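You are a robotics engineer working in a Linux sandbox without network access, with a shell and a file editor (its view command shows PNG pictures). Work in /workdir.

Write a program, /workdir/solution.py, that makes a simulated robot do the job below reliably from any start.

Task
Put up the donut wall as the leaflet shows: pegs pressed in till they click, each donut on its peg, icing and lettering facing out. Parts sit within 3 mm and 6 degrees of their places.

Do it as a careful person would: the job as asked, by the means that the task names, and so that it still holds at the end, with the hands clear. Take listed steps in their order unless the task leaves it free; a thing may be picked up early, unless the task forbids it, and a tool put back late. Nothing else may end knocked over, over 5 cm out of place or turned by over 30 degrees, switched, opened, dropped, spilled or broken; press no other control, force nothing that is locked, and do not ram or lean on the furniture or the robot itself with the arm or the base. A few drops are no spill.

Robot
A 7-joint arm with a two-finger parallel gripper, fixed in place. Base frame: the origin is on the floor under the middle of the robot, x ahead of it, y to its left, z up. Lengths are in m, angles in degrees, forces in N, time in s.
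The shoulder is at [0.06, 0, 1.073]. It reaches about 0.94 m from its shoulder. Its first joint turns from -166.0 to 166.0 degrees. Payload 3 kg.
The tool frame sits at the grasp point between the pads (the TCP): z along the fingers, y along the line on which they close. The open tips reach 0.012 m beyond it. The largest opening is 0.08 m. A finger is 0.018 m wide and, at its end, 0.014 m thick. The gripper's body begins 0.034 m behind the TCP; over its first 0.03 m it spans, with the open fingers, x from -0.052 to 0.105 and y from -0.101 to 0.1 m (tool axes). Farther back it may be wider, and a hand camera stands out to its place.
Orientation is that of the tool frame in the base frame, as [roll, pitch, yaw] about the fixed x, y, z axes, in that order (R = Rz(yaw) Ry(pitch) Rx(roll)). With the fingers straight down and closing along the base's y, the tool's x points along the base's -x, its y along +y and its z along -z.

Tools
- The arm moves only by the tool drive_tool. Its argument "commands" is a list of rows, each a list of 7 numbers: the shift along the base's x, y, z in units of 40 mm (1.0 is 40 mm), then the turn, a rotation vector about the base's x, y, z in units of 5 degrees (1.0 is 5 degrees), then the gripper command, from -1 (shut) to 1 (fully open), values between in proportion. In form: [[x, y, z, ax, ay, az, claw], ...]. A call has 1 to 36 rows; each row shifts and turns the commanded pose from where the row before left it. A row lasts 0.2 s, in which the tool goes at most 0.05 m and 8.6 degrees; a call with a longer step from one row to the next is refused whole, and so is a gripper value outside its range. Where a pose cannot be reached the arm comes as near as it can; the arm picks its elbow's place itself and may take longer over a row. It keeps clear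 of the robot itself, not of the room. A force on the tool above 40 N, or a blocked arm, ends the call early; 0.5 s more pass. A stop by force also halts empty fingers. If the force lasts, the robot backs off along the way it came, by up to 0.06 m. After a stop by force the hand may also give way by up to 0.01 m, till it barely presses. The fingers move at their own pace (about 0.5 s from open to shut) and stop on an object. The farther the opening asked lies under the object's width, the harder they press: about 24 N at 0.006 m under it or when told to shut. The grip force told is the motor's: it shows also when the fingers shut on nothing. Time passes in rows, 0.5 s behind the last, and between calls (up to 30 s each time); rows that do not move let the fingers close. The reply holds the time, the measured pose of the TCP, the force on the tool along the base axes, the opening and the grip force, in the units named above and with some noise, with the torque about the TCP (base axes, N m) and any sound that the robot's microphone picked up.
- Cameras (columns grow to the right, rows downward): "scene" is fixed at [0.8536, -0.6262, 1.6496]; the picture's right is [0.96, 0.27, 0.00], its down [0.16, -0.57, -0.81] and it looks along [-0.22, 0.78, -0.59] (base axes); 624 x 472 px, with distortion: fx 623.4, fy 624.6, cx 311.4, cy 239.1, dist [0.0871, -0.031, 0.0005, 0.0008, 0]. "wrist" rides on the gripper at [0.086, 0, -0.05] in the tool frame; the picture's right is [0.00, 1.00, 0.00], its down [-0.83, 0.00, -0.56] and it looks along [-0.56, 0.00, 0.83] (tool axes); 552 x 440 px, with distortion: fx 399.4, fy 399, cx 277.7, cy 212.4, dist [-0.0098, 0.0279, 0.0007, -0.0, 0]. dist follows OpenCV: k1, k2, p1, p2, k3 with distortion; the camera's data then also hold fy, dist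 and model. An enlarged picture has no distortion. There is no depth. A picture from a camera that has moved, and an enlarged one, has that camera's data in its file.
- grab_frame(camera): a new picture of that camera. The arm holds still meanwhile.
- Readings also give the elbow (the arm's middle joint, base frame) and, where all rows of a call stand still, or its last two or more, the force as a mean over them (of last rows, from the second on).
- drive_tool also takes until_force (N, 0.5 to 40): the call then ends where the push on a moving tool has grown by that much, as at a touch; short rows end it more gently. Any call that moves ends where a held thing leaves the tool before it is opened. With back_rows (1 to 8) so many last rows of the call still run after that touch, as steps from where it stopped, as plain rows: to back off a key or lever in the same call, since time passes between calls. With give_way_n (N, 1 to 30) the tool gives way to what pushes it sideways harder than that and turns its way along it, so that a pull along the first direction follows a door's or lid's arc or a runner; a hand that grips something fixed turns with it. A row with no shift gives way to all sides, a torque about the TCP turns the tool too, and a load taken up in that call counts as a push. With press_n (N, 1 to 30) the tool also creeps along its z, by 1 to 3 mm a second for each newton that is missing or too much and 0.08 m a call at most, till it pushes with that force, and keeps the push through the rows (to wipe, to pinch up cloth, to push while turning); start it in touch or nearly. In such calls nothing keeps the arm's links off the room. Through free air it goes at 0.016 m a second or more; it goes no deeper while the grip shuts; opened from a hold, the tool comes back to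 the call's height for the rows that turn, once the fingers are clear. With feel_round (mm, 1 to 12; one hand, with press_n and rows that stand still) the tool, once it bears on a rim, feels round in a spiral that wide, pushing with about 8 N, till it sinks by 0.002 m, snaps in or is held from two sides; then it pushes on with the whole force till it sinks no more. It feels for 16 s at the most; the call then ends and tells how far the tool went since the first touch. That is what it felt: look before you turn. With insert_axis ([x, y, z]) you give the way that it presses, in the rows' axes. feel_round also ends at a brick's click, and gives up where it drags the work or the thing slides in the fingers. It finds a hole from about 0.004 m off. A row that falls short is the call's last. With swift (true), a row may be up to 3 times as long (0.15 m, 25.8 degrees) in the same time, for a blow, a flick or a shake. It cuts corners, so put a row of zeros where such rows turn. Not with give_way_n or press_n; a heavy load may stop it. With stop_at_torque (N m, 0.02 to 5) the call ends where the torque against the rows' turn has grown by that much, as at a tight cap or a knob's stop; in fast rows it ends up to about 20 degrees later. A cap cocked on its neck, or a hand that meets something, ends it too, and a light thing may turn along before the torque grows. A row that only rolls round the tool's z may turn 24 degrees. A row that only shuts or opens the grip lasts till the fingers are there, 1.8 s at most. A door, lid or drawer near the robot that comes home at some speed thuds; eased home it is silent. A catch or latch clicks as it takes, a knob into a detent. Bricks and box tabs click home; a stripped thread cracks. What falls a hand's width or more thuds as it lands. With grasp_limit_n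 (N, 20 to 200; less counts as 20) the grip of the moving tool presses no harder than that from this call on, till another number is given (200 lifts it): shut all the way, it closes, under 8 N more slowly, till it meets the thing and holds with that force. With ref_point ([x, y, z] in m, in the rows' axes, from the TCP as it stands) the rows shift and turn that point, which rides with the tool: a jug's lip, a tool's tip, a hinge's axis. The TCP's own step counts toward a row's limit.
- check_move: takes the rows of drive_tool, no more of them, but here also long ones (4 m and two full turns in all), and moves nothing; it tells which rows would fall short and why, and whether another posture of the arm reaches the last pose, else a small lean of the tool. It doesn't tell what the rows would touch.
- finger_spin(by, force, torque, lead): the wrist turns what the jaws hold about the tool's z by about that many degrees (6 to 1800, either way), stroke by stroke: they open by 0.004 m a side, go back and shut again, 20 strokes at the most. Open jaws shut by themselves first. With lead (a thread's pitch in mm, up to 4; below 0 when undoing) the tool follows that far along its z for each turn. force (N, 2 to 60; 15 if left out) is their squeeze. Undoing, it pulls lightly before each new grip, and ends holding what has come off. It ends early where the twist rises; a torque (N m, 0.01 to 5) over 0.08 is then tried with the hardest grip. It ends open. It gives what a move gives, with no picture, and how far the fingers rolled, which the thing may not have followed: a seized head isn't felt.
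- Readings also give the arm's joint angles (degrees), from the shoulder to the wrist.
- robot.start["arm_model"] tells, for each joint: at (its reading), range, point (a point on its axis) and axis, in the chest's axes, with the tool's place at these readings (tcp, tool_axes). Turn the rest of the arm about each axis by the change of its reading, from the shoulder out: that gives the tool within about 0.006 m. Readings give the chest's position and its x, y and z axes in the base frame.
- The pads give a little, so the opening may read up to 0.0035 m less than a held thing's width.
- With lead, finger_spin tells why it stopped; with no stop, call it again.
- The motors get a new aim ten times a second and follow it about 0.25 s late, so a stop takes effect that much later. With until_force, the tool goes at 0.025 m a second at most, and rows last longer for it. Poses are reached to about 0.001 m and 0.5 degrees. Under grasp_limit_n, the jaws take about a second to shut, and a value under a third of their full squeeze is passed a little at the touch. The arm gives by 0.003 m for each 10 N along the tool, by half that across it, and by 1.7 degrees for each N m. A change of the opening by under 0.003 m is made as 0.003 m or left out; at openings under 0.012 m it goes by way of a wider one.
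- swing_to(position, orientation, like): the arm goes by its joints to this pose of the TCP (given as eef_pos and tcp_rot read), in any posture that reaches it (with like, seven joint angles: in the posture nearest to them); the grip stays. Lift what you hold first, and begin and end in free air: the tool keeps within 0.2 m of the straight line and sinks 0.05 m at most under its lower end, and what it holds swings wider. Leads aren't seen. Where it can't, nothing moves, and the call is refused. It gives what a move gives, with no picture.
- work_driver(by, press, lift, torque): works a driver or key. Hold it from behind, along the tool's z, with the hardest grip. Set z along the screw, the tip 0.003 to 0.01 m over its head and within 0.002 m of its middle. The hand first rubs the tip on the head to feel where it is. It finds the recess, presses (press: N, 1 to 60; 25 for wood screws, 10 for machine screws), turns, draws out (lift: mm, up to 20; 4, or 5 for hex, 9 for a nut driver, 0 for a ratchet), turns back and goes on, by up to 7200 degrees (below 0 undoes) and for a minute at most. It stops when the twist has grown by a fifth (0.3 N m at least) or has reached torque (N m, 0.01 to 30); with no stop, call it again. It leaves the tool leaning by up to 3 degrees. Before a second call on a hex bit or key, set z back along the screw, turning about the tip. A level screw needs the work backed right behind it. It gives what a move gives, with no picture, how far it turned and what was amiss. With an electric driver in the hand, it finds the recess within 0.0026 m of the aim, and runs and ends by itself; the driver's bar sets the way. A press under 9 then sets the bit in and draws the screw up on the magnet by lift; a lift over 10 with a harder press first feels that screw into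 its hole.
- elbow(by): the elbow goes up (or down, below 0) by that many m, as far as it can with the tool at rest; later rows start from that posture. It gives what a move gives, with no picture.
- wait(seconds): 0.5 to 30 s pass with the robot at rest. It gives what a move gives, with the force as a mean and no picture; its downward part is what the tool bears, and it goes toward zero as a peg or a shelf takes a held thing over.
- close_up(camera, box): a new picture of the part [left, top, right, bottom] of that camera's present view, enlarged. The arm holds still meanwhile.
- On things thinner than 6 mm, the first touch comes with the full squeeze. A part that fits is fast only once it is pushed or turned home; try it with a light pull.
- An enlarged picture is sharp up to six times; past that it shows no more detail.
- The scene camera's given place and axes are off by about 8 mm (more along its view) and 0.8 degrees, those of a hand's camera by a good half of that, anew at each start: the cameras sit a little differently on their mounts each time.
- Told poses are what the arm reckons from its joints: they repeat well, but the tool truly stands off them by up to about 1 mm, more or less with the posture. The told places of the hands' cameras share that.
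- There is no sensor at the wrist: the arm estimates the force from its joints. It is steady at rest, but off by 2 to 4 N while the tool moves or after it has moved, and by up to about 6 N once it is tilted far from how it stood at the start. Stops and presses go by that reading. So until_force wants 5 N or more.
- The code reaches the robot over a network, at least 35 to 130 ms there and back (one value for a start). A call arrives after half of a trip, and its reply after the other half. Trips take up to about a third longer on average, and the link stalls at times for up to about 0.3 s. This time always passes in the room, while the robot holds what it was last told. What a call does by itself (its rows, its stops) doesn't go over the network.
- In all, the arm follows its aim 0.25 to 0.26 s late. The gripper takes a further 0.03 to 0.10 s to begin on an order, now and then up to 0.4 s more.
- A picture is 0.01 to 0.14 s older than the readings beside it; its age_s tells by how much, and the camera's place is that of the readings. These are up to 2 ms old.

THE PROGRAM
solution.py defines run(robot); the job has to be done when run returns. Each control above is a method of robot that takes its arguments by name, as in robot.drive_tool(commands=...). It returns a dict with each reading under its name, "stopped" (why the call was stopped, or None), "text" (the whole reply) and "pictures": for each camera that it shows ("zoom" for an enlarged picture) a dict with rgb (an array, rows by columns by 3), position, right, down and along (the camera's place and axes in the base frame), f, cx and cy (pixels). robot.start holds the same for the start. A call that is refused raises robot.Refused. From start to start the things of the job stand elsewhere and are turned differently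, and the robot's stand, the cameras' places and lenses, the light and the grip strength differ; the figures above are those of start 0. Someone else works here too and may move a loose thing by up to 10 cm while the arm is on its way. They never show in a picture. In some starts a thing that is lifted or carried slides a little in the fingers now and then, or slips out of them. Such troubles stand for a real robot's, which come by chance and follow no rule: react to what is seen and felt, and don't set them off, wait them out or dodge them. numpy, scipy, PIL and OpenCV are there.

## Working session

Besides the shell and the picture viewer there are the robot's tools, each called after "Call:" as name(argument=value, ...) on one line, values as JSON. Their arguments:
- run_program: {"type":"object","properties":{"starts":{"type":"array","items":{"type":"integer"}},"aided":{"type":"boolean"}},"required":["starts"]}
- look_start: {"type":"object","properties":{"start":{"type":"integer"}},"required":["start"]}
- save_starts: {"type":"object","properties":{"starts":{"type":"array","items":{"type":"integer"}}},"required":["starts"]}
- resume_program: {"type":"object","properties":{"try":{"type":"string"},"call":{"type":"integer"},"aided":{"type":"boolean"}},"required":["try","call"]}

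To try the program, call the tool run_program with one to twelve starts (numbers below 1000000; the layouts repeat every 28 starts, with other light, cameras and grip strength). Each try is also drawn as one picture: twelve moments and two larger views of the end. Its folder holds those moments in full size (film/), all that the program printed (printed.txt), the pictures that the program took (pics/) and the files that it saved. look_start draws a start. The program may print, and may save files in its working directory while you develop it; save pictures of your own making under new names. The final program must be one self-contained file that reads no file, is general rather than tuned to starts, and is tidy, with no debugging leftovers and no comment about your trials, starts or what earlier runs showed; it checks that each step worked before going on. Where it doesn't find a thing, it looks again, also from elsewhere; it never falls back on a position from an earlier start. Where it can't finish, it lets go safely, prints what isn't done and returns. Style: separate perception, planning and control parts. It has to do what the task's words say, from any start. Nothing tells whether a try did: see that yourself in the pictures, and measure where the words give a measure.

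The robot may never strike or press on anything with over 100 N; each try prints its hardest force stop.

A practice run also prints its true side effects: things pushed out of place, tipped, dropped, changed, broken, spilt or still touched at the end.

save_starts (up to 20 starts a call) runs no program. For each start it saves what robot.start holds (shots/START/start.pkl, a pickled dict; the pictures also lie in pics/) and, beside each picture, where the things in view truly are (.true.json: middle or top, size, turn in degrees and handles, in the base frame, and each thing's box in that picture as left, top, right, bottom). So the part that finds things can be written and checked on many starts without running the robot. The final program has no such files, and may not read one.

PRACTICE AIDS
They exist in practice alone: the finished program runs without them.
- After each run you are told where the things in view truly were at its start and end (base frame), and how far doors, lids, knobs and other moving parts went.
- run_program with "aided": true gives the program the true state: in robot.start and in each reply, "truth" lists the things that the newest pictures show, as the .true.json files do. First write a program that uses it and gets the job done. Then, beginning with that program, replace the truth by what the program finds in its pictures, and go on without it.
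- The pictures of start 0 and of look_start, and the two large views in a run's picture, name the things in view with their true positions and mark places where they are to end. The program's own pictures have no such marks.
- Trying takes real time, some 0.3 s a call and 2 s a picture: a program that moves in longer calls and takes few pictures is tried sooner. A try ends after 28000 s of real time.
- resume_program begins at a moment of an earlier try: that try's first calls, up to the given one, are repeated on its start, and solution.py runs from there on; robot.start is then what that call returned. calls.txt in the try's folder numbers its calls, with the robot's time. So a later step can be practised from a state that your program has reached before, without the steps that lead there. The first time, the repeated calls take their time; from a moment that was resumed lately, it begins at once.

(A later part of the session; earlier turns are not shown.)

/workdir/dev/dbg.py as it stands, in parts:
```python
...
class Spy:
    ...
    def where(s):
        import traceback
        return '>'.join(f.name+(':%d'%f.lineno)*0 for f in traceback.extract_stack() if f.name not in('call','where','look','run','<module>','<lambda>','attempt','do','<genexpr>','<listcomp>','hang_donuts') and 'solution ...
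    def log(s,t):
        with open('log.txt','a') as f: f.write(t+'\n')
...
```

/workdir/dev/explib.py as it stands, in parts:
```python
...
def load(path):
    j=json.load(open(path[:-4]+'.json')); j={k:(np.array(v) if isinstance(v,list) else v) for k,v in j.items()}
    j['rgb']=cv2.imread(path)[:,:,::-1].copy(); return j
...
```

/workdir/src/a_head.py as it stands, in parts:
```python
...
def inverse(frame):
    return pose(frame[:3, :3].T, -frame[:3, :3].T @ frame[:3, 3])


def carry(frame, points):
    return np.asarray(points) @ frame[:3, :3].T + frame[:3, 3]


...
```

```bash
cd /workdir && cat dev/run_dev.py dev/dbg.py mk.sh dev/notes.py dev/score.py; timeout 200 python -u dev/plan.py donut 1 | cut -c1-200
```

```text
def run(robot):
    robot=Spy(robot); job=Job(robot); robot.arm=job.arm
    import builtins
    robot.drops=6; robot.rng=np.random.default_rng(int(abs(robot.start['eef_pos'][0])*1e5))
    globals()['print']=lambda *a: robot.log('## '+' '.join(str(x) for x in a))
    np.set_printoptions(precision=4,suppress=True)
    try: job.do()
    except Exception as e:
        import traceback; robot.log('## FAIL '+traceback.format_exc()); builtins.print('FAIL',repr(e))
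    json.dump(dict(foot=job.foot.tolist()),open('state.json','w'))
    robot.wait(seconds=3); robot.grab_frame(camera='scene'); job.look()
import json, io, contextlib
class Spy:
    """wraps the robot: keeps truth and an index of pictures"""
    def __init__(s,robot):
        s._r=robot; s.start=robot.start; s.Refused=robot.Refused; s.n=0; s.index=[]; s.truth=list(robot.start.get('truth',[])); s.tag=''; s.last=robot.start; s.pics=0
    def __getattr__(s,name):
        f=getattr(s._r,name)
        def call(**kw):
            s.n+=1
            if name=='swing_to' and s.drops>0 and s.arm.load.boxes and s.where().startswith('hang_donut>begin') and s.rng.random()<0.55:
                s.drops-=1; q=s.arm.joints+s.rng.uniform(0.15,1)*(np.radians(kw['like'])-s.arm.joints); T=forward(q)[0]
                s._r.swing_to(position=place(T).tolist(),orientation=Rotation.from_matrix(T[:3,:3]).as_euler('xyz',degrees=True).tolist(),like=np.degrees(q).tolist())
                s._r.drive_tool(commands=[[0,0,0,0,0,0,0.6]]*2); s._r.wait(seconds=1); r=s._r.drive_tool(commands=[[0,0,0,0,0,0,s.arm.width/0.04-1]]*2); s.n+=3
                r['grip_force']=0.0; s.last=r; s.log('## INJECT %s %s'%(carry(inverse(s.arm.room.middle),place(T)).round(3),r['text'].count('thud'))); return r
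            try: r=f(**kw)
            except s.Refused as e: s.log('%d REFUSED %s %s'%(s.n,name,e)); raise
            if 'eef_pos' in r:
                s.last=r
                extra=[l for l in r['text'].splitlines() if l.startswith(('heard','the tool went'))]
                s.log('%d %s %s t %.0f p %s F %s op %.4f g %.1f q %s %s %s'%(s.n,name,{k:v for k,v in kw.items() if k not in('commands','position','orientation','like','insert_axis')} or '',r['time'],r['eef_pos'],r['force'],r['opening'],r['grip_force'],np.round(r['joint angles']).astype(int).tolist(),(r['stopped'] or '')[:70],extra or ''))
            if r.get('pictures'):
                s.truth=r.get('truth',[]); s.pics+=1
                s.index.append(dict(n=s.n,tag=s.where(),kind=list(r['pictures'])[0],opening=s.last['opening'],truth=s.truth,mount=s.arm.mount.tolist(),gain=np.array(s.arm.gain).tolist()))
                json.dump(s.index,open('index.json','w'))
                s.log('%d PIC #%d %s'%(s.n,s.pics-1,s.where()))
                if kw.get('camera')=='scene':
                    for t in s.truth:
                        if 'ring donut' in t['name'] and t['centre'][2]<0.815: s.log('## LIES %s %s tilt %s'%(t['name'][:5],carry(inverse(s.arm.room.middle),t['centre']).round(3),t['tilt']))
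            return r
        return call
    arm=None; drops=0; rng=np.random.default_rng(1)
    def where(s):
        import traceback
        return '>'.join(f.name+(':%d'%f.lineno)*0 for f in traceback.extract_stack() if f.name not in('call','where','look','run','<module>','<lambda>','attempt','do','<genexpr>','<listcomp>','hang_donuts') and 'solution' in f.filename)
    def log(s,t):
        with open('log.txt','a') as f: f.write(t+'\n')
    def things(s,name): return [t for t in s.truth if name in t['name']]
cd /workdir; cat src/a_*.py src/b*.py src/c*.py src/d*.py dev/dbg.py dev/run_dev.py > solution.py; python -c "exec(open('solution.py').read())"
import sys,re
pat=sys.argv[1]
for r in sys.argv[2:]:
    print('==',r); n=0
    for l in open(r+'/log.txt'):
        m=re.match(r'(\d+) (\w+)',l)
        if m: n=m.group(1)
        if l.startswith('##'):
            if re.search(pat,l): print(' ',n,l[3:].strip()[:150])
        elif m and (re.search('thud|REFUSED|blocked|crack',l) or ('stopped' in l and not re.search('it sank|as much as was|snap|felt',l) and not ('left the tool' in l and re.search(r'op 0.0(4[6-9]|5[01])',l) and not re.search(r' g 0\.[0-4]',l)))):
            print(' ',re.sub(r' q \[.*?\]','',l.strip())[:200])
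exec(open('/workdir/dev/lib.py').read())
# errors of all parts from the last known truth
for r in sys.argv[1:]:
    I=shots(r); T=I[-1]['truth']+[t for t in I[-2]['truth']]
    def get(n): return [t for t in T if n in t['name']]
    f=get('marble foot')[0]; foot=np.array(json.load(open(r+'/state.json'))['foot'])
    yaw=heading(foot[:,0]); F=standing(*f['centre'][:2],yaw); seat=F@shift(SLOT_X,0,0.008)
    loc=lambda t,fr: carry(inverse(fr),np.array(t['centre']))*1000
    b=get('peg board')[0]; s='%s foot moved %.1f | board %s tilt %d'%(r.split('/')[-1],apart(F,foot)[0]*1000,(loc(b,seat)-(0,0,108)).round(0),b['tilt'])
    sg=get('donut sign'); s+=' | sign %s t%d'%((loc(sg[0],seat)-(0,0,221)).round(0),sg[0]['tilt']) if sg else ' no sign'
    print(s); o=''
    for k in range(6):
        home=on_wall(seat,k,DONUT_STANDOFF)
        G=[t for t in get('donut peg') if apart(shift(t['centre']),home)[0]<0.015]; D=[t for t in get('ring') if apart(shift(t['centre']),home)[0]<0.025]
        if not G: o+=' [%d NO PEG]'%k; continue
        if not D: o+=' [%d NO DONUT]'%k; continue
        d=loc(D[0],home)-loc(G[0],home); ty=(D[0]['yaw']-heading(seat[:,1])+90)%180-90
        o+=' [%s p%d d%d y%.0f out%.1f z%.1f]'%('' if ICINGS[k] in D[0]['name'] else 'WRONG',G[0]['tilt'],D[0]['tilt'],ty,d[2],d[0])
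    print('   ',o)
29 0 [-0.24  0.31] ok 6.0s [('lay out', np.float64(7.759635969139108), array([ 0.4067,  0.    ,  0.9135, -0.0073]), array([-0.9272,  0.    ,  0.3746,  0.0562]))] 0.0
29 1 [-0.2   0.01] ok 5.0s [('lay out', np.float64(7.759635969139108), array([ 0.4067,  0.    ,  0.9135, -0.0073]), array([-0.9272,  0.    ,  0.3746,  0.0562]))] 0.0
29 2 [-0.13  0.  ] FAIL 2.0s found no way to lay the donut out 0.0
32 0 [-0.22 -0.04] ok 5.6s [('lay out', np.float64(7.91354470783611), array([ 0.4067,  0.    ,  0.9135, -0.0073]), array([-0.9272,  0.    ,  0.3746,  0.0562]))] 0.0
32 1 [-0.1   0.14] ok 3.8s [('lay out', np.float64(8.337807531677026), array([ 0.4067,  0.    ,  0.9135, -0.0073]), array([-0.9272,  0.    ,  0.3746,  0.0562]))] 0.0
32 2 [-0.13  0.06] ok 4.4s [('lay out', np.float64(3.3204958183210644), array([ 0.7431,  0.    ,  0.6691, -0.0013]), array([-0.9272,  0.    ,  0.3746,  0.0326]))] 0.0
36 0 [-0.16 -0.2 ] ok 13.9s [('lay out', np.float64(14.080931520513083), array([-0.5878,  0.    ,  0.809 , -0.0065]), array([0.9272, 0.    , 0.3746, 0.0968]))] 0.28
36 1 [-0.19 -0.19] ok 12.8s [('lay out', np.float64(13.850282645042105), array([-0.5878,  0.    ,  0.809 , -0.0065]), array([0.9272, 0.    , 0.3746, 0.0968]))] 0.28
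36 2 [-0.12 -0.19] ok 5.6s [('lay out', np.float64(1.3046143153065262), array([ 0.9945,  0.    , -0.1045,  0.0002]), array([-0.5  ,  0.   ,  0.866,  0.021]))] 0.28
37 0 [-0.18  0.27] ok 6.7s [('lay out', np.float64(7.75963596913911), array([ 0.4067,  0.    ,  0.9135, -0.0073]), array([-0.9272,  0.    ,  0.3746,  0.0562]))] 0.0
37 1 [-0.15  0.29] ok 6.6s [('lay out', np.float64(7.75963596913911), array([ 0.4067,  0.    ,  0.9135, -0.0073]), array([-0.9272,  0.    ,  0.3746,  0.0562]))] 0.0
37 2 [-0.23  0.22] ok 7.5s [('lay out', np.float64(1.4449964039857308), array([ 0.9945,  0.    , -0.1045,  0.0002]), array([-0.5  ,  0.   ,  0.866,  0.021]))] 0.0
39 0 [-0.22 -0.08] ok 7.5s [('lay out', np.float64(7.75963596913911), array([ 0.4067,  0.    ,  0.9135, -0.0073]), array([-0.9272,  0.    ,  0.3746,  0.0562]))] 0.0
39 1 [-0.16 -0.11] ok 6.3s [('lay out', np.float64(7.75963596913911), array([ 0.4067,  0.    ,  0.9135, -0.0073]), array([-0.9272,  0.    ,  0.3746,  0.0562]))] 0.0
39 2 [-0.15 -0.08] ok 5.4s [('lay out', np.float64(1.3520958489625383), array([ 0.9945,  0.    , -0.1045,  0.0002]), array([-0.5  ,  0.   ,  0.866,  0.021]))] 0.0
48 0 [-0.21  0.01] ok 5.8s [('lay out', np.float64(7.75963596913911), array([ 0.4067,  0.    ,  0.9135, -0.0073]), array([-0.9272,  0.    ,  0.3746,  0.0562]))] 0.0
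48 1 [-0.22  0.17] ok 4.7s [('lay out', np.float64(8.08290595582281), array([ 0.4067,  0.    ,  0.9135, -0.0073]), array([-0.9272,  0.    ,  0.3746,  0.0562]))] 0.0
48 2 [-0.25 -0.12] ok 8.7s [('lay out', np.float64(1.3046143153065262), array([ 0.9945,  0.    , -0.1045,  0.0002]), array([-0.5  ,  0.   ,  0.866,  0.021]))] 0.0
```

```bash
cd /workdir && python - <<'E'
s=open('dev/dbg.py').read()
s=s.replace("""            if name=='swing_to' and s.drops>0 and s.arm.load.boxes and s.where().startswith('hang_donut>begin') and s.rng.random()<0.55:
                s.drops-=1; q=""","""            step=s.where().split('>begin')[0] if name=='swing_to' and s.arm.load.boxes else ''
            if step in s.drops and s.drops[step][0]>0 and s.rng.random()<s.drops[step][1]:
                s.drops[step][0]-=1; q=""")
s=s.replace("arm=None; drops=0;","arm=None; drops={};")
s=s.replace("""                        if 'ring donut' in t['name'] and t['centre'][2]<0.815: s.log('## LIES %s %s tilt %s'%(t['name'][:5],""","""                        if t['centre'][2]<0.815 and ('ring donut' in t['name'] and (t['tilt']>3 or carry(inverse(s.arm.room.middle),t['centre'])[1]>-0.15) or 'donut sign' in t['name'] or 'donut peg' in t['name'] and t['tilt']>5): s.log('## LIES %s %s tilt %s'%(t['name'][:12],""")
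s=s.replace("s._r.drive_tool(commands=[[0,0,0,0,0,0,0.6]]*2); s._r.wait(seconds=1); r=s._r.drive_tool(commands=[[0,0,0,0,0,0,s.arm.width/0.04-1]]*2)","s._r.drive_tool(commands=[[0,0,0,0,0,0,0.6]]*2); s._r.wait(seconds=1); r=s._r.drive_tool(commands=[[0,0,0,0,0,0,s.arm.width/0.04-1]]*6)")
open('dev/dbg.py','w').write(s)
s=open('dev/run_dev.py').read()
s=s.replace("robot.drops=6;","robot.drops=dict(put_up_sign=[1,0.35],press_peg=[2,0.15],hang_donut=[4,0.3]);")
open('dev/run_dev.py','w').write(s)
E
sh mk.sh
```

```text
(no output)
```

Call:
run_program(starts=[41,47,53,35,29,32,36,37], aided=true)

```text
start 41: the program ran to its end; ended at 1052 s after 742 calls; force stops 0; side effects: none; picture: runs/024_start41/film.png
truly, at the start (base frame, m): peg board middle [0.326, 0.787, 0.856], turned 57.0 degrees; donut sign middle [0.494, 0.614, 0.761], turned 48.0 degrees; pink ring donut middle [0.48, 0.41, 0.75], turned -111.0 degrees; brown ring donut middle [0.777, 0.351, 0.75], turned -47.0 degrees; white ring donut middle [0.772, 0.036, 0.757], turned -117.0 degrees; white ring donut middle [0.544, 0.339, 0.75], turned 152.0 degrees; pink ring donut middle [0.609, 0.242, 0.75], turned 107.0 degrees; brown ring donut middle [0.766, 0.213, 0.757], turned -159.0 degrees; donut peg middle [0.32, 0.453, 0.773], turned -14.0 degrees; donut peg middle [0.332, 0.5, 0.773], turned -14.0 degrees; donut peg middle [0.343, 0.546, 0.773], turned -14.0 degrees; donut peg middle [0.366, 0.441, 0.773], turned -14.0 degrees; donut peg middle [0.378, 0.488, 0.773], turned -14.0 degrees; donut peg middle [0.39, 0.534, 0.773], turned -14.0 degrees; peg holder middle [0.355, 0.494, 0.748], turned -14.0 degrees; marble foot middle [0.629, 0.467, 0.756], turned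 -45.0 degrees
truly, at the end (base frame, m): peg board middle [0.625, 0.464, 0.856], turned -45.0 degrees; donut sign middle [0.624, 0.462, 0.969], turned -45.0 degrees; pink ring donut middle [0.61, 0.449, 0.828], turned -52.0 degrees; brown ring donut middle [0.608, 0.447, 0.903], turned -48.0 degrees; white ring donut middle [0.669, 0.387, 0.903], turned -60.0 degrees; white ring donut middle [0.549, 0.509, 0.828], turned -45.0 degrees; pink ring donut middle [0.609, 0.242, 0.75], turned 107.0 degrees; brown ring donut middle [0.67, 0.388, 0.828], turned -6.0 degrees; donut peg middle [0.609, 0.448, 0.83], turned 135.0 degrees; donut peg middle [0.608, 0.447, 0.905], turned 135.0 degrees; donut peg middle [0.669, 0.387, 0.905], turned 135.0 degrees; donut peg middle [0.549, 0.508, 0.831], turned 133.0 degrees; donut peg middle [0.357, 0.461, 0.762], turned -21.0 degrees; donut peg middle [0.669, 0.388, 0.831], turned -128.0 degrees; marble foot middle [0.629, 0.467, 0.756], turned -45.0 degrees; peg holder middle [0.354, 0.494, 0.748], turned -14.0 degrees

start 47: the program ran to its end; ended at 1385 s after 922 calls; force stops 0; side effects: none; picture: runs/024_start47/film.png
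truly, at the start (base frame, m): peg board middle [0.209, 0.712, 0.856], turned 29.0 degrees; donut sign middle [0.625, 0.647, 0.761], turned 150.0 degrees; pink ring donut middle [0.5, 0.322, 0.75], turned -86.0 degrees; brown ring donut middle [0.71, 0.002, 0.75], turned 19.0 degrees; white ring donut middle [0.631, 0.128, 0.757], turned 113.0 degrees; white ring donut middle [0.484, 0.212, 0.75], turned 112.0 degrees; pink ring donut middle [0.364, 0.388, 0.75], turned 149.0 degrees; brown ring donut middle [0.757, 0.081, 0.75], turned 117.0 degrees; donut peg middle [0.242, 0.554, 0.773], turned -59.0 degrees; donut peg middle [0.283, 0.579, 0.773], turned -59.0 degrees; donut peg middle [0.324, 0.604, 0.773], turned -59.0 degrees; donut peg middle [0.267, 0.513, 0.773], turned -59.0 degrees; donut peg middle [0.308, 0.538, 0.773], turned -59.0 degrees; donut peg middle [0.349, 0.563, 0.773], turned -59.0 degrees; slate platter middle [0.667, 0.19, 0.743], turned -45.0 degrees
truly, at the end (base frame, m): peg board middle [0.554, 0.464, 0.856], turned -45.0 degrees; donut sign middle [0.554, 0.463, 0.969], turned -45.0 degrees; pink ring donut middle [0.501, 0.322, 0.75], turned -86.0 degrees; brown ring donut middle [0.538, 0.447, 0.903], turned -44.0 degrees; white ring donut middle [0.598, 0.387, 0.903], turned -44.0 degrees; white ring donut middle [0.478, 0.507, 0.828], turned -46.0 degrees; pink ring donut middle [0.539, 0.448, 0.828], turned -42.0 degrees; brown ring donut middle [0.599, 0.388, 0.828], turned 127.0 degrees; donut peg middle [0.538, 0.447, 0.905], turned -127.0 degrees; donut peg middle [0.599, 0.388, 0.831], turned 135.0 degrees; donut peg middle [0.598, 0.387, 0.905], turned -46.0 degrees; donut peg middle [0.539, 0.448, 0.83], turned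 -106.0 degrees; donut peg middle [0.479, 0.508, 0.83], turned 134.0 degrees; donut peg middle [0.323, 0.562, 0.762], turned 32.0 degrees; marble foot middle [0.559, 0.467, 0.756], turned -45.0 degrees; peg holder middle [0.295, 0.558, 0.748], turned -59.0 degrees

start 53: the program ran to its end; ended at 687 s after 479 calls; force stops 0; side effects: none; picture: runs/024_start53/film.png
truly, at the start (base frame, m): peg board middle [0.226, 0.761, 0.856], turned 20.0 degrees; donut sign middle [0.512, 0.738, 0.761], turned -76.0 degrees; pink ring donut middle [0.392, 0.41, 0.75], turned -43.0 degrees; brown ring donut middle [0.816, 0.144, 0.754], turned -57.0 degrees; white ring donut middle [0.714, 0.037, 0.757], turned 168.0 degrees; white ring donut middle [0.754, 0.203, 0.757], turned -48.0 degrees; pink ring donut middle [0.338, 0.352, 0.75], turned -163.0 degrees; brown ring donut middle [0.877, 0.219, 0.75], turned 43.0 degrees; donut peg middle [0.313, 0.543, 0.773], turned -44.0 degrees; donut peg middle [0.347, 0.577, 0.773], turned -44.0 degrees; donut peg middle [0.38, 0.612, 0.773], turned -44.0 degrees; donut peg middle [0.348, 0.509, 0.773], turned -44.0 degrees; donut peg middle [0.381, 0.544, 0.773], turned -44.0 degrees; donut peg middle [0.414, 0.579, 0.773], turned -44.0 degrees; slate platter middle [0.703, 0.178, 0.743], turned -33.0 degrees
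truly, at the end (base frame, m): peg board middle [0.555, 0.464, 0.856], turned -45.0 degrees; donut sign middle [0.555, 0.464, 0.969], turned -45.0 degrees; pink ring donut middle [0.386, 0.41, 0.75], turned 178.0 degrees; brown ring donut middle [0.499, 0.378, 0.766], turned -44.0 degrees; white ring donut middle [0.632, 0.296, 0.75], turned -11.0 degrees; white ring donut middle [0.479, 0.508, 0.828], turned 135.0 degrees; pink ring donut middle [0.54, 0.449, 0.828], turned 136.0 degrees; brown ring donut middle [0.599, 0.388, 0.828], turned 136.0 degrees; donut peg middle [0.385, 0.505, 0.746], turned -51.0 degrees; donut peg middle [0.599, 0.388, 0.831], turned 135.0 degrees; donut peg middle [0.31, 0.557, 0.781], turned 94.0 degrees; donut peg middle [0.479, 0.508, 0.831], turned 136.0 degrees; donut peg middle [0.539, 0.448, 0.831], turned 135.0 degrees; donut peg middle [0.414, 0.579, 0.773], turned -44.0 degrees; marble foot middle [0.559, 0.467, 0.756], turned -45.0 degrees; peg holder middle [0.364, 0.561, 0.748], turned -44.0 degrees

start 35: the program ran to its end; ended at 1274 s after 888 calls; force stops 0; side effects: none; picture: runs/024_start35/film.png
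truly, at the start (base frame, m): peg board middle [0.331, 0.802, 0.856], turned 32.0 degrees; donut sign middle [0.411, 0.495, 0.761], turned -116.0 degrees; pink ring donut middle [0.506, 0.449, 0.75], turned 77.0 degrees; brown ring donut middle [0.769, 0.385, 0.75], turned 43.0 degrees; white ring donut middle [0.572, 0.28, 0.75], turned 44.0 degrees; white ring donut middle [0.731, 0.281, 0.757], turned -164.0 degrees; pink ring donut middle [0.764, 0.189, 0.757], turned 45.0 degrees; brown ring donut middle [0.901, 0.238, 0.757], turned -147.0 degrees; donut peg middle [0.318, 0.619, 0.773], turned -39.0 degrees; donut peg middle [0.348, 0.656, 0.773], turned -39.0 degrees; donut peg middle [0.378, 0.694, 0.773], turned -39.0 degrees; donut peg middle [0.355, 0.589, 0.773], turned -39.0 degrees; donut peg middle [0.386, 0.626, 0.773], turned -39.0 degrees; donut peg middle [0.416, 0.664, 0.773], turned -39.0 degrees
truly, at the end (base frame, m): peg board middle [0.626, 0.533, 0.856], turned -45.0 degrees; donut sign middle [0.454, 0.504, 0.75], turned -107.0 degrees; pink ring donut middle [0.612, 0.517, 0.828], turned -44.0 degrees; brown ring donut middle [0.61, 0.516, 0.903], turned -43.0 degrees; white ring donut middle [0.551, 0.578, 0.828], turned -44.0 degrees; white ring donut middle [0.732, 0.28, 0.757], turned -164.0 degrees; pink ring donut middle [0.764, 0.188, 0.757], turned 45.0 degrees; brown ring donut middle [0.671, 0.458, 0.828], turned 132.0 degrees; donut peg middle [0.671, 0.457, 0.831], turned 135.0 degrees; donut peg middle [0.61, 0.517, 0.905], turned 135.0 degrees; donut peg middle [0.218, 0.583, 0.746], turned -38.0 degrees; donut peg middle [0.55, 0.577, 0.83], turned 134.0 degrees; donut peg middle [0.611, 0.517, 0.83], turned 134.0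 degrees; donut peg middle [0.409, 0.646, 0.762], turned -95.0 degrees; marble foot middle [0.629, 0.537, 0.756], turned -45.0 degrees; peg holder middle [0.367, 0.641, 0.748], turned -39.0 degrees

start 29: the program ran to its end; ended at 1292 s after 946 calls; force stops 0; side effects: none; picture: runs/024_start29/film.png
truly, at the start (base frame, m): peg board middle [0.268, 0.648, 0.856], turned 73.0 degrees; donut sign middle [0.45, 0.383, 0.761], turned 55.0 degrees; pink ring donut middle [0.616, 0.108, 0.75], turned -158.0 degrees; brown ring donut middle [0.544, 0.21, 0.75], turned 102.0 degrees; white ring donut middle [0.555, 0.352, 0.75], turned -109.0 degrees; white ring donut middle [0.857, 0.29, 0.756], turned 139.0 degrees; pink ring donut middle [0.78, -0.002, 0.75], turned -151.0 degrees; brown ring donut middle [0.72, 0.256, 0.756], turned -131.0 degrees; donut peg middle [0.343, 0.438, 0.773], turned -43.0 degrees; donut peg middle [0.376, 0.473, 0.773], turned -43.0 degrees; donut peg middle [0.408, 0.508, 0.773], turned -43.0 degrees; donut peg middle [0.379, 0.405, 0.773], turned -43.0 degrees; donut peg middle [0.411, 0.441, 0.773], turned -43.0 degrees; donut peg middle [0.444, 0.476, 0.773], turned -43.0 degrees; peg holder middle [0.394, 0.457, 0.748], turned -43.0 degrees; board holder middle [0.268, 0.648, 0.757], turned -17.0 degrees
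truly, at the end (base frame, m): peg board middle [0.626, 0.463, 0.856], turned -45.0 degrees; donut sign middle [0.625, 0.463, 0.969], turned 135.0 degrees; pink ring donut middle [0.61, 0.447, 0.828], turned -49.0 degrees; brown ring donut middle [0.669, 0.387, 0.828], turned -41.0 degrees; white ring donut middle [0.682, 0.305, 0.766], turned -175.0 degrees; white ring donut middle [0.671, 0.387, 0.903], turned -36.0 degrees; pink ring donut middle [0.78, -0.002, 0.75], turned -151.0 degrees; brown ring donut middle [0.61, 0.447, 0.903], turned -45.0 degrees; donut peg middle [0.67, 0.387, 0.83], turned 137.0 degrees; donut peg middle [0.61, 0.447, 0.905], turned -109.0 degrees; donut peg middle [0.61, 0.447, 0.83], turned 135.0 degrees; donut peg middle [0.476, 0.411, 0.746], turned -176.0 degrees; donut peg middle [0.67, 0.387, 0.905], turned 135.0 degrees; donut peg middle [0.432, 0.501, 0.762], turned -139.0 degrees; marble foot middle [0.629, 0.467, 0.756], turned -45.0 degrees; peg holder middle [0.391, 0.458, 0.748], turned -43.0 degrees

start 32: the program ran to its end; ended at 1175 s after 781 calls; force stops 1, the hardest at 40 N; side effects: none; picture: runs/024_start32/film.png
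truly, at the start (base frame, m): peg board middle [0.248, 0.651, 0.856], turned 42.0 degrees; donut sign middle [0.458, 0.685, 0.761], turned 129.0 degrees; pink ring donut middle [0.922, 0.195, 0.757], turned 101.0 degrees; brown ring donut middle [0.492, 0.322, 0.75], turned -128.0 degrees; white ring donut middle [0.592, 0.235, 0.75], turned 162.0 degrees; white ring donut middle [0.781, 0.198, 0.757], turned 153.0 degrees; pink ring donut middle [0.819, 0.301, 0.757], turned -97.0 degrees; brown ring donut middle [0.852, 0.124, 0.757], turned 146.0 degrees; donut peg middle [0.284, 0.537, 0.773], turned -54.0 degrees; donut peg middle [0.322, 0.565, 0.773], turned -54.0 degrees; donut peg middle [0.361, 0.594, 0.773], turned -54.0 degrees; donut peg middle [0.312, 0.498, 0.773], turned -54.0 degrees; donut peg middle [0.351, 0.527, 0.773], turned -54.0 degrees; donut peg middle [0.389, 0.555, 0.773], turned -54.0 degrees; board holder middle [0.248, 0.651, 0.757], turned -48.0 degrees; peg holder middle [0.336, 0.546, 0.748], turned -54.0 degrees
truly, at the end (base frame, m): peg board middle [0.626, 0.463, 0.856], turned -45.0 degrees; donut sign middle [0.625, 0.463, 0.969], turned -45.0 degrees; pink ring donut middle [0.922, 0.195, 0.757], turned 101.0 degrees; brown ring donut middle [0.61, 0.447, 0.903], turned 137.0 degrees; white ring donut middle [0.551, 0.508, 0.828], turned 139.0 degrees; white ring donut middle [0.67, 0.386, 0.903], turned 141.0 degrees; pink ring donut middle [0.61, 0.448, 0.828], turned 137.0 degrees; brown ring donut middle [0.671, 0.388, 0.828], turned 136.0 degrees; donut peg middle [0.61, 0.447, 0.906], turned -103.0 degrees; donut peg middle [0.67, 0.387, 0.831], turned 135.0 degrees; donut peg middle [0.61, 0.447, 0.831],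 turned 135.0 degrees; donut peg middle [0.67, 0.387, 0.906], turned 140.0 degrees; donut peg middle [0.55, 0.507, 0.831], turned 135.0 degrees; donut peg middle [0.573, 0.358, 0.746], turned 29.0 degrees; marble foot middle [0.629, 0.467, 0.756], turned -45.0 degrees; peg holder middle [0.336, 0.548, 0.748], turned -53.0 degrees

start 36: the program ran to its end; ended at 1798 s after 1254 calls; force stops 1, the hardest at 40 N; side effects: none; picture: runs/024_start36/film.png
truly, at the start (base frame, m): peg board middle [0.614, 0.56, 0.856], turned -22.0 degrees; donut sign middle [0.705, 0.424, 0.761], turned 39.0 degrees; pink ring donut middle [0.436, 0.22, 0.75], turned -118.0 degrees; brown ring donut middle [0.41, 0.115, 0.75], turned 63.0 degrees; white ring donut middle [0.395, -0.126, 0.755], turned 30.0 degrees; white ring donut middle [0.505, 0.011, 0.75], turned -165.0 degrees; pink ring donut middle [0.654, -0.277, 0.757], turned -165.0 degrees; brown ring donut middle [0.601, -0.063, 0.75], turned 111.0 degrees; donut peg middle [0.419, 0.432, 0.773], turned -119.0 degrees; donut peg middle [0.461, 0.409, 0.773], turned -119.0 degrees; donut peg middle [0.503, 0.386, 0.773], turned -119.0 degrees; donut peg middle [0.396, 0.39, 0.773], turned -119.0 degrees; donut peg middle [0.438, 0.367, 0.773], turned -119.0 degrees; donut peg middle [0.48, 0.344, 0.773], turned -119.0 degrees; peg holder middle [0.449, 0.388, 0.748], turned -119.0 degrees; board holder middle [0.614, 0.56, 0.757], turned -112.0 degrees
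truly, at the end (base frame, m): peg board middle [0.62, 0.135, 0.856], turned -90.0 degrees; donut sign middle [0.854, 0.168, 0.75], turned 176.0 degrees; pink ring donut middle [0.436, 0.22, 0.75], turned -118.0 degrees; brown ring donut middle [0.598, 0.135, 0.903], turned -89.0 degrees; white ring donut middle [0.458, -0.036, 0.766], turned -146.0 degrees; white ring donut middle [0.599, 0.22, 0.827], turned 95.0 degrees; pink ring donut middle [0.598, 0.135, 0.827], turned 92.0 degrees; brown ring donut middle [0.598, 0.05, 0.828], turned 93.0 degrees; donut peg middle [0.597, 0.135, 0.905], turned 178.0 degrees; donut peg middle [0.598, 0.05, 0.83], turned 90.0 degrees; donut peg middle [0.495, 0.382, 0.762], turned -172.0 degrees; donut peg middle [0.598, 0.135, 0.83], turned -180.0 degrees; donut peg middle [0.598, 0.22, 0.83], turned -94.0 degrees; donut peg middle [0.531, 0.175, 0.746], turned -117.0 degrees; marble foot middle [0.625, 0.135, 0.756], turned -90.0 degrees; peg holder middle [0.45, 0.389, 0.748], turned -119.0 degrees

start 37: the program ran to its end; ended at 1407 s after 929 calls; force stops 0; side effects: dw white0 on the floor; picture: runs/024_start37/film.png
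truly, at the start (base frame, m): peg board middle [0.18, 0.733, 0.856], turned 47.0 degrees; donut sign middle [0.525, 0.76, 0.761], turned -48.0 degrees; pink ring donut middle [0.724, 0.136, 0.756], turned 18.0 degrees; brown ring donut middle [0.451, 0.3, 0.75], turned -32.0 degrees; white ring donut middle [0.425, 0.398, 0.75], turned -132.0 degrees; white ring donut middle [0.585, 0.222, 0.757], turned 33.0 degrees; pink ring donut middle [0.523, 0.368, 0.75], turned -92.0 degrees; brown ring donut middle [0.695, 0.276, 0.757], turned 120.0 degrees; donut peg middle [0.279, 0.493, 0.773], turned -43.0 degrees; donut peg middle [0.312, 0.527, 0.773], turned -43.0 degrees; donut peg middle [0.344, 0.562, 0.773], turned -43.0 degrees; donut peg middle [0.313, 0.46, 0.773], turned -43.0 degrees; donut peg middle [0.346, 0.494, 0.773], turned -43.0 degrees; donut peg middle [0.379, 0.529, 0.773], turned -43.0 degrees; slate platter middle [0.719, 0.255, 0.743], turned -50.0 degrees; marble foot middle [0.559, 0.537, 0.756], turned -45.0 degrees
truly, at the end (base frame, m): peg board middle [0.556, 0.533, 0.856], turned -45.0 degrees; donut sign middle [0.555, 0.533, 0.969], turned -45.0 degrees; pink ring donut middle [0.54, 0.517, 0.828], turned -44.0 degrees; brown ring donut middle [0.599, 0.456, 0.828], turned 135.0 degrees; white ring donut middle [0.339, -0.006, 0.01], turned 1.0 degrees; white ring donut middle [0.6, 0.456, 0.902], turned 136.0 degrees; pink ring donut middle [0.505, 0.33, 0.75], turned -90.0 degrees; brown ring donut middle [0.539, 0.517, 0.903], turned -45.0 degrees; donut peg middle [0.54, 0.517, 0.83], turned 134.0 degrees; donut peg middle [0.6, 0.457, 0.83], turned 79.0 degrees; donut peg middle [0.578, 0.313, 0.746], turned -33.0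 degrees; donut peg middle [0.599, 0.457, 0.905], turned -54.0 degrees; donut peg middle [0.539, 0.517, 0.905], turned 135.0 degrees; donut peg middle [0.394, 0.504, 0.765], turned -44.0 degrees; marble foot middle [0.559, 0.537, 0.756], turned -45.0 degrees; peg holder middle [0.327, 0.509, 0.748], turned -44.0 degrees
```

```bash
cd /workdir && python dev/notes.py 'INJECT|LIES|: |FAIL|located|lies there|in hand|lay out' runs/024_start41 runs/024_start53 runs/024_start35 | cut -c1-170
```

```text
== runs/024_start41
  70 located [0.4721 0.2962 0.7397] [(np.float64(0.99), np.float64(0.84))]
  124 INJECT [-0.168  0.196  0.129] 0
  124 press_peg: it slipped out of the fingers
  130 LIES pink ring do [-0.145  0.065  0.01 ] tilt 0
  130 LIES white ring d [-0.201 -0.406  0.017] tilt 17
  130 LIES white ring d [-0.15 -0.03  0.01] tilt 0
  130 LIES pink ring do [-0.172 -0.145  0.01 ] tilt 0
  130 LIES donut peg [-0.197  0.188  0.022] tilt 90
  205 INJECT [-0.146  0.258  0.135] 0
  205 press_peg: it slipped out of the fingers
  211 LIES pink ring do [-0.145  0.065  0.01 ] tilt 0
  211 LIES white ring d [-0.201 -0.406  0.017] tilt 17
  211 LIES white ring d [-0.15 -0.03  0.01] tilt 0
  211 LIES pink ring do [-0.172 -0.145  0.01 ] tilt 0
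  211 LIES donut peg [-0.197  0.188  0.022] tilt 90
  246 located [0.3623 0.4766 0.7606] [(np.float64(0.83), np.float64(0.61)), (np.float64(0.72), np.float64(0.57))]
  248 lies there 0.88 0.0112 0.56
  248 press_peg: the peg is not where it was
  260 located [0.3623 0.4764 0.761 ] [(np.float64(0.82), np.float64(0.61)), (np.float64(0.69), np.float64(0.57))]
  262 lies there 0.91 0.0116 0.56
  262 press_peg: the peg is not where it was
  274 located [0.3623 0.4764 0.7612] [(np.float64(0.79), np.float64(0.59)), (np.float64(0.65), np.float64(0.57))]
  276 lies there 0.74 0.0093 0.58
  276 press_peg: the peg is not where it was
  288 located [0.3622 0.4763 0.7609] [(np.float64(0.82), np.float64(0.6)), (np.float64(0.65), np.float64(0.57))]
  290 lies there 0.74 0.0095 0.59
  290 press_peg: the peg is not where it was
  302 located [0.362  0.4763 0.7613] [(np.float64(0.82), np.float64(0.59)), (np.float64(0.72), np.float64(0.55))]
  304 lies there 0.72 0.0093 0.59
  304 press_peg: the peg is not where it was
  316 located [0.3622 0.4766 0.7609] [(np.float64(0.83), np.float64(0.6)), (np.float64(0.65), np.float64(0.56))]
  318 lies there 0.71 0.0082 0.62
  318 press_peg: the peg is not where it was
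  330 located [0.3621 0.4762 0.7612] [(np.float64(0.83), np.float64(0.6)), (np.float64(0.69), np.float64(0.55))]
  332 lies there 0.79 0.0096 0.57
  332 press_peg: the peg is not where it was
  344 located [0.3624 0.4767 0.7604] [(np.float64(0.86), np.float64(0.61)), (np.float64(0.71), np.float64(0.57))]
  346 lies there 0.86 0.0093 0.49
  346 press_peg: the peg is not where it was
  356 lies there 0.79 0.0004 0.58
  368 INJECT [-0.124 -0.122  0.135] 0
  373 in hand -0.83
  373 hang_donut: it slipped out of the fingers
  375 LIES pink ring do [-0.145  0.065  0.01 ] tilt 0
  375 LIES white ring d [-0.201 -0.406  0.017] tilt 17
  375 LIES white ring d [-0.15 -0.03  0.01] tilt 0
  375 LIES pink ring do [-0.172 -0.145  0.01 ] tilt 0
  375 LIES brown ring d [ 0.002 -0.234  0.027] tilt 86
  389 lies there 0.61 0.003 0.54
  392 hang_donut: the arm did not get to where it was sent
  403 lies there 0.56 0.0027 0.67
  417 INJECT [-0.063 -0.253  0.096] 0
  422 in hand -0.88
  422 hang_donut: it slipped out of the fingers
  424 LIES white ring d [-0.201 -0.406  0.017] tilt 17
  424 LIES pink ring do [-0.172 -0.145  0.01 ] tilt 0
  424 LIES brown ring d [ 0.002 -0.234  0.027] tilt 86
  424 LIES donut peg [-0.197  0.188  0.022] tilt 90
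  436 lies there 0.73 0.0005 0.54
  448 in hand 0.35
  467 lies there 0.92 0.0003 0.58
  480 INJECT [-0.124 -0.014  0.176] 0
  485 in hand 0.06
  485 hang_donut: it slipped out of the fingers
  487 LIES pink ring do [-0.145  0.065  0.01 ] tilt 0
  487 LIES white ring d [-0.201 -0.406  0.017] tilt 17
  487 LIES white ring d [-0.166 -0.028  0.01 ] tilt 180
  487 LIES pink ring do [-0.172 -0.145  0.01 ] tilt 0
  487 LIES brown ring d [ 0.002 -0.234  0.027] tilt 86
  495 lies there 0.91 0.0004 0.71
  507 in hand 0.65
  508 INJECT [-0.158 -0.314  0.11 ] 0
  513 in hand -0.05
  513 hang_donut: it slipped out of the fingers
  515 LIES pink ring do [-0.145  0.065  0.01 ] tilt 0
  515 LIES white ring d [-0.166 -0.028  0.01 ] tilt 180
  515 LIES pink ring do [-0.172 -0.145  0.01 ] tilt 0
  515 LIES brown ring d [ 0.002 -0.234  0.027] tilt 86
  515 LIES donut peg [-0.197  0.188  0.022] tilt 90
  524 lies there 0.98 0.0006 0.67
  568 located [0.5304 0.329  0.7491] [(np.float64(0.7), np.float64(0.73))]
  571 lay out 7.9797891168280355 [ 0.4067  0.      0.9135 -0.0073] [-0.9272  0.      0.3746  0.0562]
  574 lies there 0.94 0.0006 0.73
  594 hang_donut: the donut had to be laid out first
  600 lies there 0.89 0.0005 0.64
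  632 lies there 0.86 0.0022 0.77
  677 located [0.7952 0.3015 0.7669] [(np.float64(0.72), np.float64(0.67))]
  680 lay out 1.215988738502845 [-0.5878  0.     -0.809   0.0016] [0.2588 0.     0.9659 0.0191]
  683 lies there 0.75 0.0031 0.58
  704 hang_donut: the donut had to be laid out first
  710 lies there 0.77 0.0045 0.49
  741 LIES pink ring do [-0.172 -0.145  0.01 ] tilt 0
  741 LIES donut peg [-0.197  0.188  0.022] tilt 90
== runs/024_start53
  69 located [0.4869 0.2923 0.7399] [(np.float64(0.99), np.float64(0.33))]
  84 located [0.4872 0.2925 0.7397] [(np.float64(0.99), np.float64(0.36))]
  135 INJECT [-0.138  0.156  0.122] 0
  135 press_peg: it slipped out of the fingers
  141 LIES pink ring do [-0.17   0.081  0.01 ] tilt 0
  141 LIES brown ring d [-0.06  -0.407  0.014] tilt 8
  141 LIES pink ring do [-0.249  0.078  0.01 ] tilt 0
  141 LIES donut peg [-0.108  0.156  0.006] tilt 90
  202 INJECT [-0.145  0.225  0.176] 0
  202 press_peg: it slipped out of the fingers
  208 LIES pink ring do [-0.17   0.081  0.01 ] tilt 0
  208 LIES pink ring do [-0.249  0.078  0.01 ] tilt 0
  208 LIES donut peg [-0.107  0.153  0.006] tilt 90
  208 LIES donut peg [-0.123  0.243  0.041] tilt 180
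  216 press_peg: no peg is within reach
  216 press_peg: no peg is within reach
  216 press_peg: no peg is within reach
  216 press_peg: no peg is within reach
  216 press_peg: no peg is within reach
  216 press_peg: no peg is within reach
  216 press_peg: no peg is within reach
  216 press_peg: no peg is within reach
  216 press_peg: no peg is within reach
  216 press_peg: no peg is within reach
  216 press_peg: no peg is within reach
  216 press_peg: no peg is within reach
  216 press_peg: no peg is within reach
  216 press_peg: no peg is within reach
  216 press_peg: no peg is within reach
  216 press_peg: no peg is within reach
  216 press_peg: no peg is within reach
  216 press_peg: no peg is within reach
  216 press_peg: no peg is within reach
  216 press_peg: no peg is within reach
  216 press_peg: no peg is within reach
  216 press_peg: no peg is within reach
  216 press_peg: no peg is within reach
  230 lies there 0.95 0.0003 0.75
  242 in hand 0.41
  246 INJECT [-0.14  -0.246  0.147] 0
  251 in hand -0.12
  251 hang_donut: it slipped out of the fingers
  253 LIES pink ring do [-0.17   0.081  0.01 ] tilt 0
  253 LIES brown ring d [-0.06  -0.407  0.014] tilt 8
  253 LIES pink ring do [-0.249  0.078  0.01 ] tilt 0
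  253 LIES donut peg [-0.107  0.153  0.006] tilt 90
  253 LIES donut peg [-0.123  0.243  0.041] tilt 180
  262 lies there 0.94 0.0006 0.66
  273 INJECT [-0.089 -0.311  0.081] 0
  278 in hand -0.05
  278 hang_donut: it slipped out of the fingers
  280 LIES pink ring do [-0.17   0.081  0.01 ] tilt 0
  280 LIES brown ring d [-0.06  -0.407  0.013] tilt 8
  280 LIES white ring d [-0.081 -0.17   0.01 ] tilt 180
  280 LIES pink ring do [-0.249  0.078  0.01 ] tilt 0
  280 LIES donut peg [-0.107  0.153  0.006] tilt 90
  280 LIES donut peg [-0.123  0.243  0.041] tilt 180
  289 lies there 0.89 0.0007 0.69
  321 lies there 0.9 0.0008 0.72
  333 INJECT [-0.172  0.039  0.116] 0
  338 in hand -0.6
  338 hang_donut: it slipped out of the fingers
  340 LIES pink ring do [-0.174  0.085  0.01 ] tilt 0
  340 LIES pink ring do [-0.249  0.078  0.01 ] tilt 0
  340 LIES donut peg [-0.107  0.153  0.006] tilt 90
  340 LIES donut peg [-0.123  0.243  0.041] tilt 180
  348 lies there 0.94 0.001 0.75
  379 lies there 0.85 0.001 0.6
  394 INJECT [-0.122 -0.077  0.1  ] 0
  399 in hand -0.65
  399 hang_donut: it slipped out of the fingers
  401 LIES pink ring do [-0.174  0.085  0.01 ] tilt 0
  401 LIES brown ring d [-0.117 -0.018  0.026] tilt 90
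  401 LIES white ring d [-0.081 -0.17   0.01 ] tilt 180
  401 LIES donut peg [-0.107  0.153  0.006] tilt 90
  401 LIES donut peg [-0.123  0.243  0.041] tilt 180
  413 lay out 1.8887374874299456 [-0.4067  0.     -0.9135  0.0073] [0.     0.     1.     0.0139]
  416 lies there 0.81 0.0015 0.51
  437 hang_donut: the donut had to be laid out first
  443 lies there 0.84 0.001 0.55
  457 in hand 0.35
  478 LIES pink ring do [-0.174  0.085  0.01 ] tilt 0
  478 LIES brown ring d [-0.117 -0.018  0.026] tilt 90
  478 LIES white ring d [-0.081 -0.17   0.01 ] tilt 180
  478 LIES donut peg [-0.107  0.153  0.006] tilt 90
  478 LIES donut peg [-0.123  0.243  0.041] tilt 180
== runs/024_start35
  62 INJECT [-0.165  0.128  0.108] 0
  62 put_up_sign: it slipped out of the fingers
  68 LIES donut sign [-0.148  0.11   0.01 ] tilt 90
  68 LIES pink ring do [-0.15   0.034  0.01 ] tilt 0
  68 LIES white ring d [-0.222 -0.132  0.01 ] tilt 0
  76 located [0.4749 0.497  0.75  ] [(np.float64(0.95), np.float64(0.91))]
  85 put_up_sign: the fingers met something
  95 located [0.475  0.4973 0.7495] [(np.float64(0.9), np.float64(0.88))]
  103 put_up_sign: the fingers met something
  113 located [0.475  0.4972 0.7498] [(np.float64(0.89), np.float64(0.88))]
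  121 put_up_sign: the fingers met something
  130 located [0.4749 0.4974 0.7495] [(np.float64(0.89), np.float64(0.88))]
  138 put_up_sign: the fingers met something
  148 located [0.475  0.4976 0.7496] [(np.float64(0.9), np.float64(0.88))]
  156 put_up_sign: the fingers met something
  166 located [0.4749 0.4973 0.7502] [(np.float64(0.9), np.float64(0.87))]
  174 put_up_sign: the fingers met something
  183 located [0.4751 0.4972 0.7497] [(np.float64(0.9), np.float64(0.87))]
  192 put_up_sign: the fingers met something
  202 located [0.4749 0.4976 0.7503] [(np.float64(0.85), np.float64(0.87))]
  211 put_up_sign: the fingers met something
  269 INJECT [-0.094  0.258  0.143] 0
  269 press_peg: it slipped out of the fingers
  275 LIES donut sign [-0.148  0.11   0.01 ] tilt 90
  275 LIES pink ring do [-0.134  0.037  0.01 ] tilt 0
  275 LIES white ring d [-0.222 -0.132  0.01 ] tilt 0
  275 LIES donut peg [-0.08   0.243  0.022] tilt 90
  334 INJECT [-0.133  0.338  0.157] 0
  334 press_peg: it slipped out of the fingers
  340 LIES donut sign [-0.148  0.11   0.01 ] tilt 90
  340 LIES pink ring do [-0.134  0.037  0.01 ] tilt 0
  340 LIES white ring d [-0.222 -0.132  0.01 ] tilt 0
  340 LIES donut peg [-0.26   0.332  0.006] tilt 90
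  340 LIES donut peg [-0.08   0.243  0.022] tilt 90
  353 located [0.209  0.57   0.7448] [(np.float64(0.87), np.float64(0.43)), (np.float64(0.6), np.float64(0.41))]
  355 lies there 0.79 0.0107 0.52
  355 press_peg: the peg is not where it was
  369 located [0.2088 0.5694 0.746 ] [(np.float64(0.86), np.float64(0.41)), (np.float64(0.59), np.float64(0.4))]
  371 lies there 0.78 0.0108 0.52
  371 press_peg: the peg is not where it was
  385 located [0.2091 0.5697 0.7453] [(np.float64(0.89), np.float64(0.43)), (np.float64(0.62), np.float64(0.43))]
  387 lies there 0.84 0.0102 0.51
  387 press_peg: the peg is not where it was
  401 located [0.2091 0.5697 0.7455] [(np.float64(0.9), np.float64(0.41)), (np.float64(0.62), np.float64(0.41))]
  403 lies there 0.78 0.0096 0.5
  403 press_peg: the peg is not where it was
  417 located [0.2089 0.5697 0.7453] [(np.float64(0.9), np.float64(0.41)), (np.float64(0.61), np.float64(0.42))]
  419 lies there 0.78 0.0106 0.52
  419 press_peg: the peg is not where it was
  433 located [0.209  0.5697 0.7457] [(np.float64(0.9), np.float64(0.41)), (np.float64(0.6), np.float64(0.41))]
  435 lies there 0.79 0.0109 0.52
  435 press_peg: the peg is not where it was
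  449 located [0.209  0.5697 0.7457] [(np.float64(0.9), np.float64(0.42)), (np.float64(0.65), np.float64(0.43))]
  451 lies there 0.79 0.0104 0.49
  451 press_peg: the peg is not where it was
  465 located [0.209  0.5698 0.7457] [(np.float64(0.85), np.float64(0.41)), (np.float64(0.59), np.float64(0.41))]
  467 lies there 0.83 0.0099 0.5
  467 press_peg: the peg is not where it was
  481 located [0.209  0.5698 0.7457] [(np.float64(0.91), np.float64(0.42)), (np.float64(0.59), np.float64(0.4))]
  483 lies there 0.83 0.0107 0.51
  483 press_peg: the peg is not where it was
  497 located [0.2088 0.5695 0.7458] [(np.float64(0.89), np.float64(0.42)), (np.float64(0.6), np.float64(0.42))]
  499 lies there 0.81 0.0096 0.53
  499 press_peg: the peg is not where it was
  513 located [0.2089 0.57   0.7454] [(np.float64(0.92), np.float64(0.42)), (np.float64(0.59), np.float64(0.42))]
  515 lies there 0.76 0.0096 0.51
  515 press_peg: the peg is not where it was
  529 located [0.209  0.5697 0.7456] [(np.float64(0.91), np.float64(0.41)), (np.float64(0.64), np.float64(0.4))]
  531 lies there 0.76 0.0108 0.49
  531 press_peg: the peg is not where it was
  545 located [0.2092 0.5696 0.7459] [(np.float64(0.89), np.float64(0.41)), (np.float64(0.56), np.float64(0.39))]
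  547 lies there 0.78 0.0103 0.49
  547 press_peg: the peg is not where it was
  561 located [0.2088 0.5692 0.7463] [(np.float64(0.87), np.float64(0.41)), (np.float64(0.57), np.float64(0.42))]
  563 lies there 0.79 0.009 0.53
  563 press_peg: the peg is not where it was
  577 located [0.209  0.5697 0.7455] [(np.float64(0.91), np.float64(0.42)), (np.float64(0.6), np.float64(0.42))]
  579 lies there 0.81 0.0097 0.5
  579 press_peg: the peg is not where it was
  592 lies there 0.67 0.0021 0.58
  604 in hand 0.38
  605 INJECT [-0.005 -0.225  0.097] 0
  610 in hand -0.63
  610 hang_donut: it slipped out of the fingers
  612 LIES donut sign [-0.148  0.11   0.01 ] tilt 90
  612 LIES pink ring do [-0.134  0.037  0.01 ] tilt 0
  612 LIES brown ring d [ 0.001 -0.219  0.014] tilt 10
  612 LIES white ring d [-0.222 -0.132  0.01 ] tilt 0
  622 lay out 4.273529411764706 [ 0.5878  0.     -0.809   0.004 ] [-0.2588  0.      0.9659  0.0167]
  625 lies there 0.7 0.0009 0.62
  648 hang_donut: the donut had to be laid out first
  654 lies there 0.69 0.0016 0.43
  659 drive_tool {'grasp_limit_n': 20} t 957 p [0.5186, 0.3557, 0.7541] F [-0.7, -1.5, 0.3] op 0.0505 g 0.2 stopped in row 1: the held thing left the tool; the commanded 
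  665 INJECT [-0.208 -0.013  0.079] 0
  670 in hand -0.36
  670 hang_donut: it slipped out of the fingers
  672 LIES donut sign [-0.148  0.11   0.01 ] tilt 90
  672 LIES pink ring do [-0.134  0.037  0.01 ] tilt 0
  672 LIES brown ring d [ 0.001 -0.219  0.014] tilt 10
  672 LIES white ring d [-0.222 -0.132  0.01 ] tilt 0
  672 LIES brown ring d [-0.208 -0.01   0.01 ] tilt 0
  672 LIES donut peg [-0.26   0.332  0.006] tilt 90
  680 lies there 0.81 0.0026 0.56
  685 drive_tool {'grasp_limit_n': 20} t 992 p [0.7921, 0.3699, 0.7606] F [-1.0, -2.8, -0.9] op 0.0499 g 0.0 stopped in row 1: the held thing left the tool; the commanded
  691 drive_tool {'grasp_limit_n': 20} t 998 p [0.7921, 0.3701, 0.7607] F [-1.0, -2.9, -1.0] op 0.0420 g 11.1 stopped in row 1: the held thing left the tool; the commande
  698 INJECT [-0.052 -0.3    0.111] 0
  703 in hand -0.87
  703 hang_donut: it slipped out of the fingers
  705 LIES donut sign [-0.148  0.11   0.01 ] tilt 90
  705 LIES pink ring do [-0.134  0.037  0.01 ] tilt 0
  705 LIES white ring d [-0.222 -0.132  0.01 ] tilt 0
  705 LIES brown ring d [-0.208 -0.01   0.01 ] tilt 0
  705 LIES donut peg [-0.08   0.243  0.022] tilt 90
  714 lies there 0.73 0.0006 0.62
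  728 INJECT [-0.181 -0.201  0.133] 0
  733 in hand -0.64
  733 hang_donut: it slipped out of the fingers
  735 LIES donut sign [-0.148  0.11   0.01 ] tilt 90
  735 LIES pink ring do [-0.134  0.037  0.01 ] tilt 0
  735 LIES white ring d [-0.222 -0.131  0.01 ] tilt 0
  735 LIES brown ring d [-0.208 -0.01   0.01 ] tilt 0
  735 LIES donut peg [-0.26   0.332  0.006] tilt 90
  735 LIES donut peg [-0.08   0.243  0.022] tilt 90
  744 lies there 0.62 0.0029 0.62
  756 in hand 0.47
  785 lies there 0.92 0.0007 0.68
  817 lies there 0.65 0.0008 0.78
  855 lies there 0.8 0.0023 0.49
  887 LIES donut sign [-0.148  0.11   0.01 ] tilt 90
  887 LIES donut peg [-0.26   0.332  0.006] tilt 90
  887 LIES donut peg [-0.08   0.243  0.022] tilt 90
```

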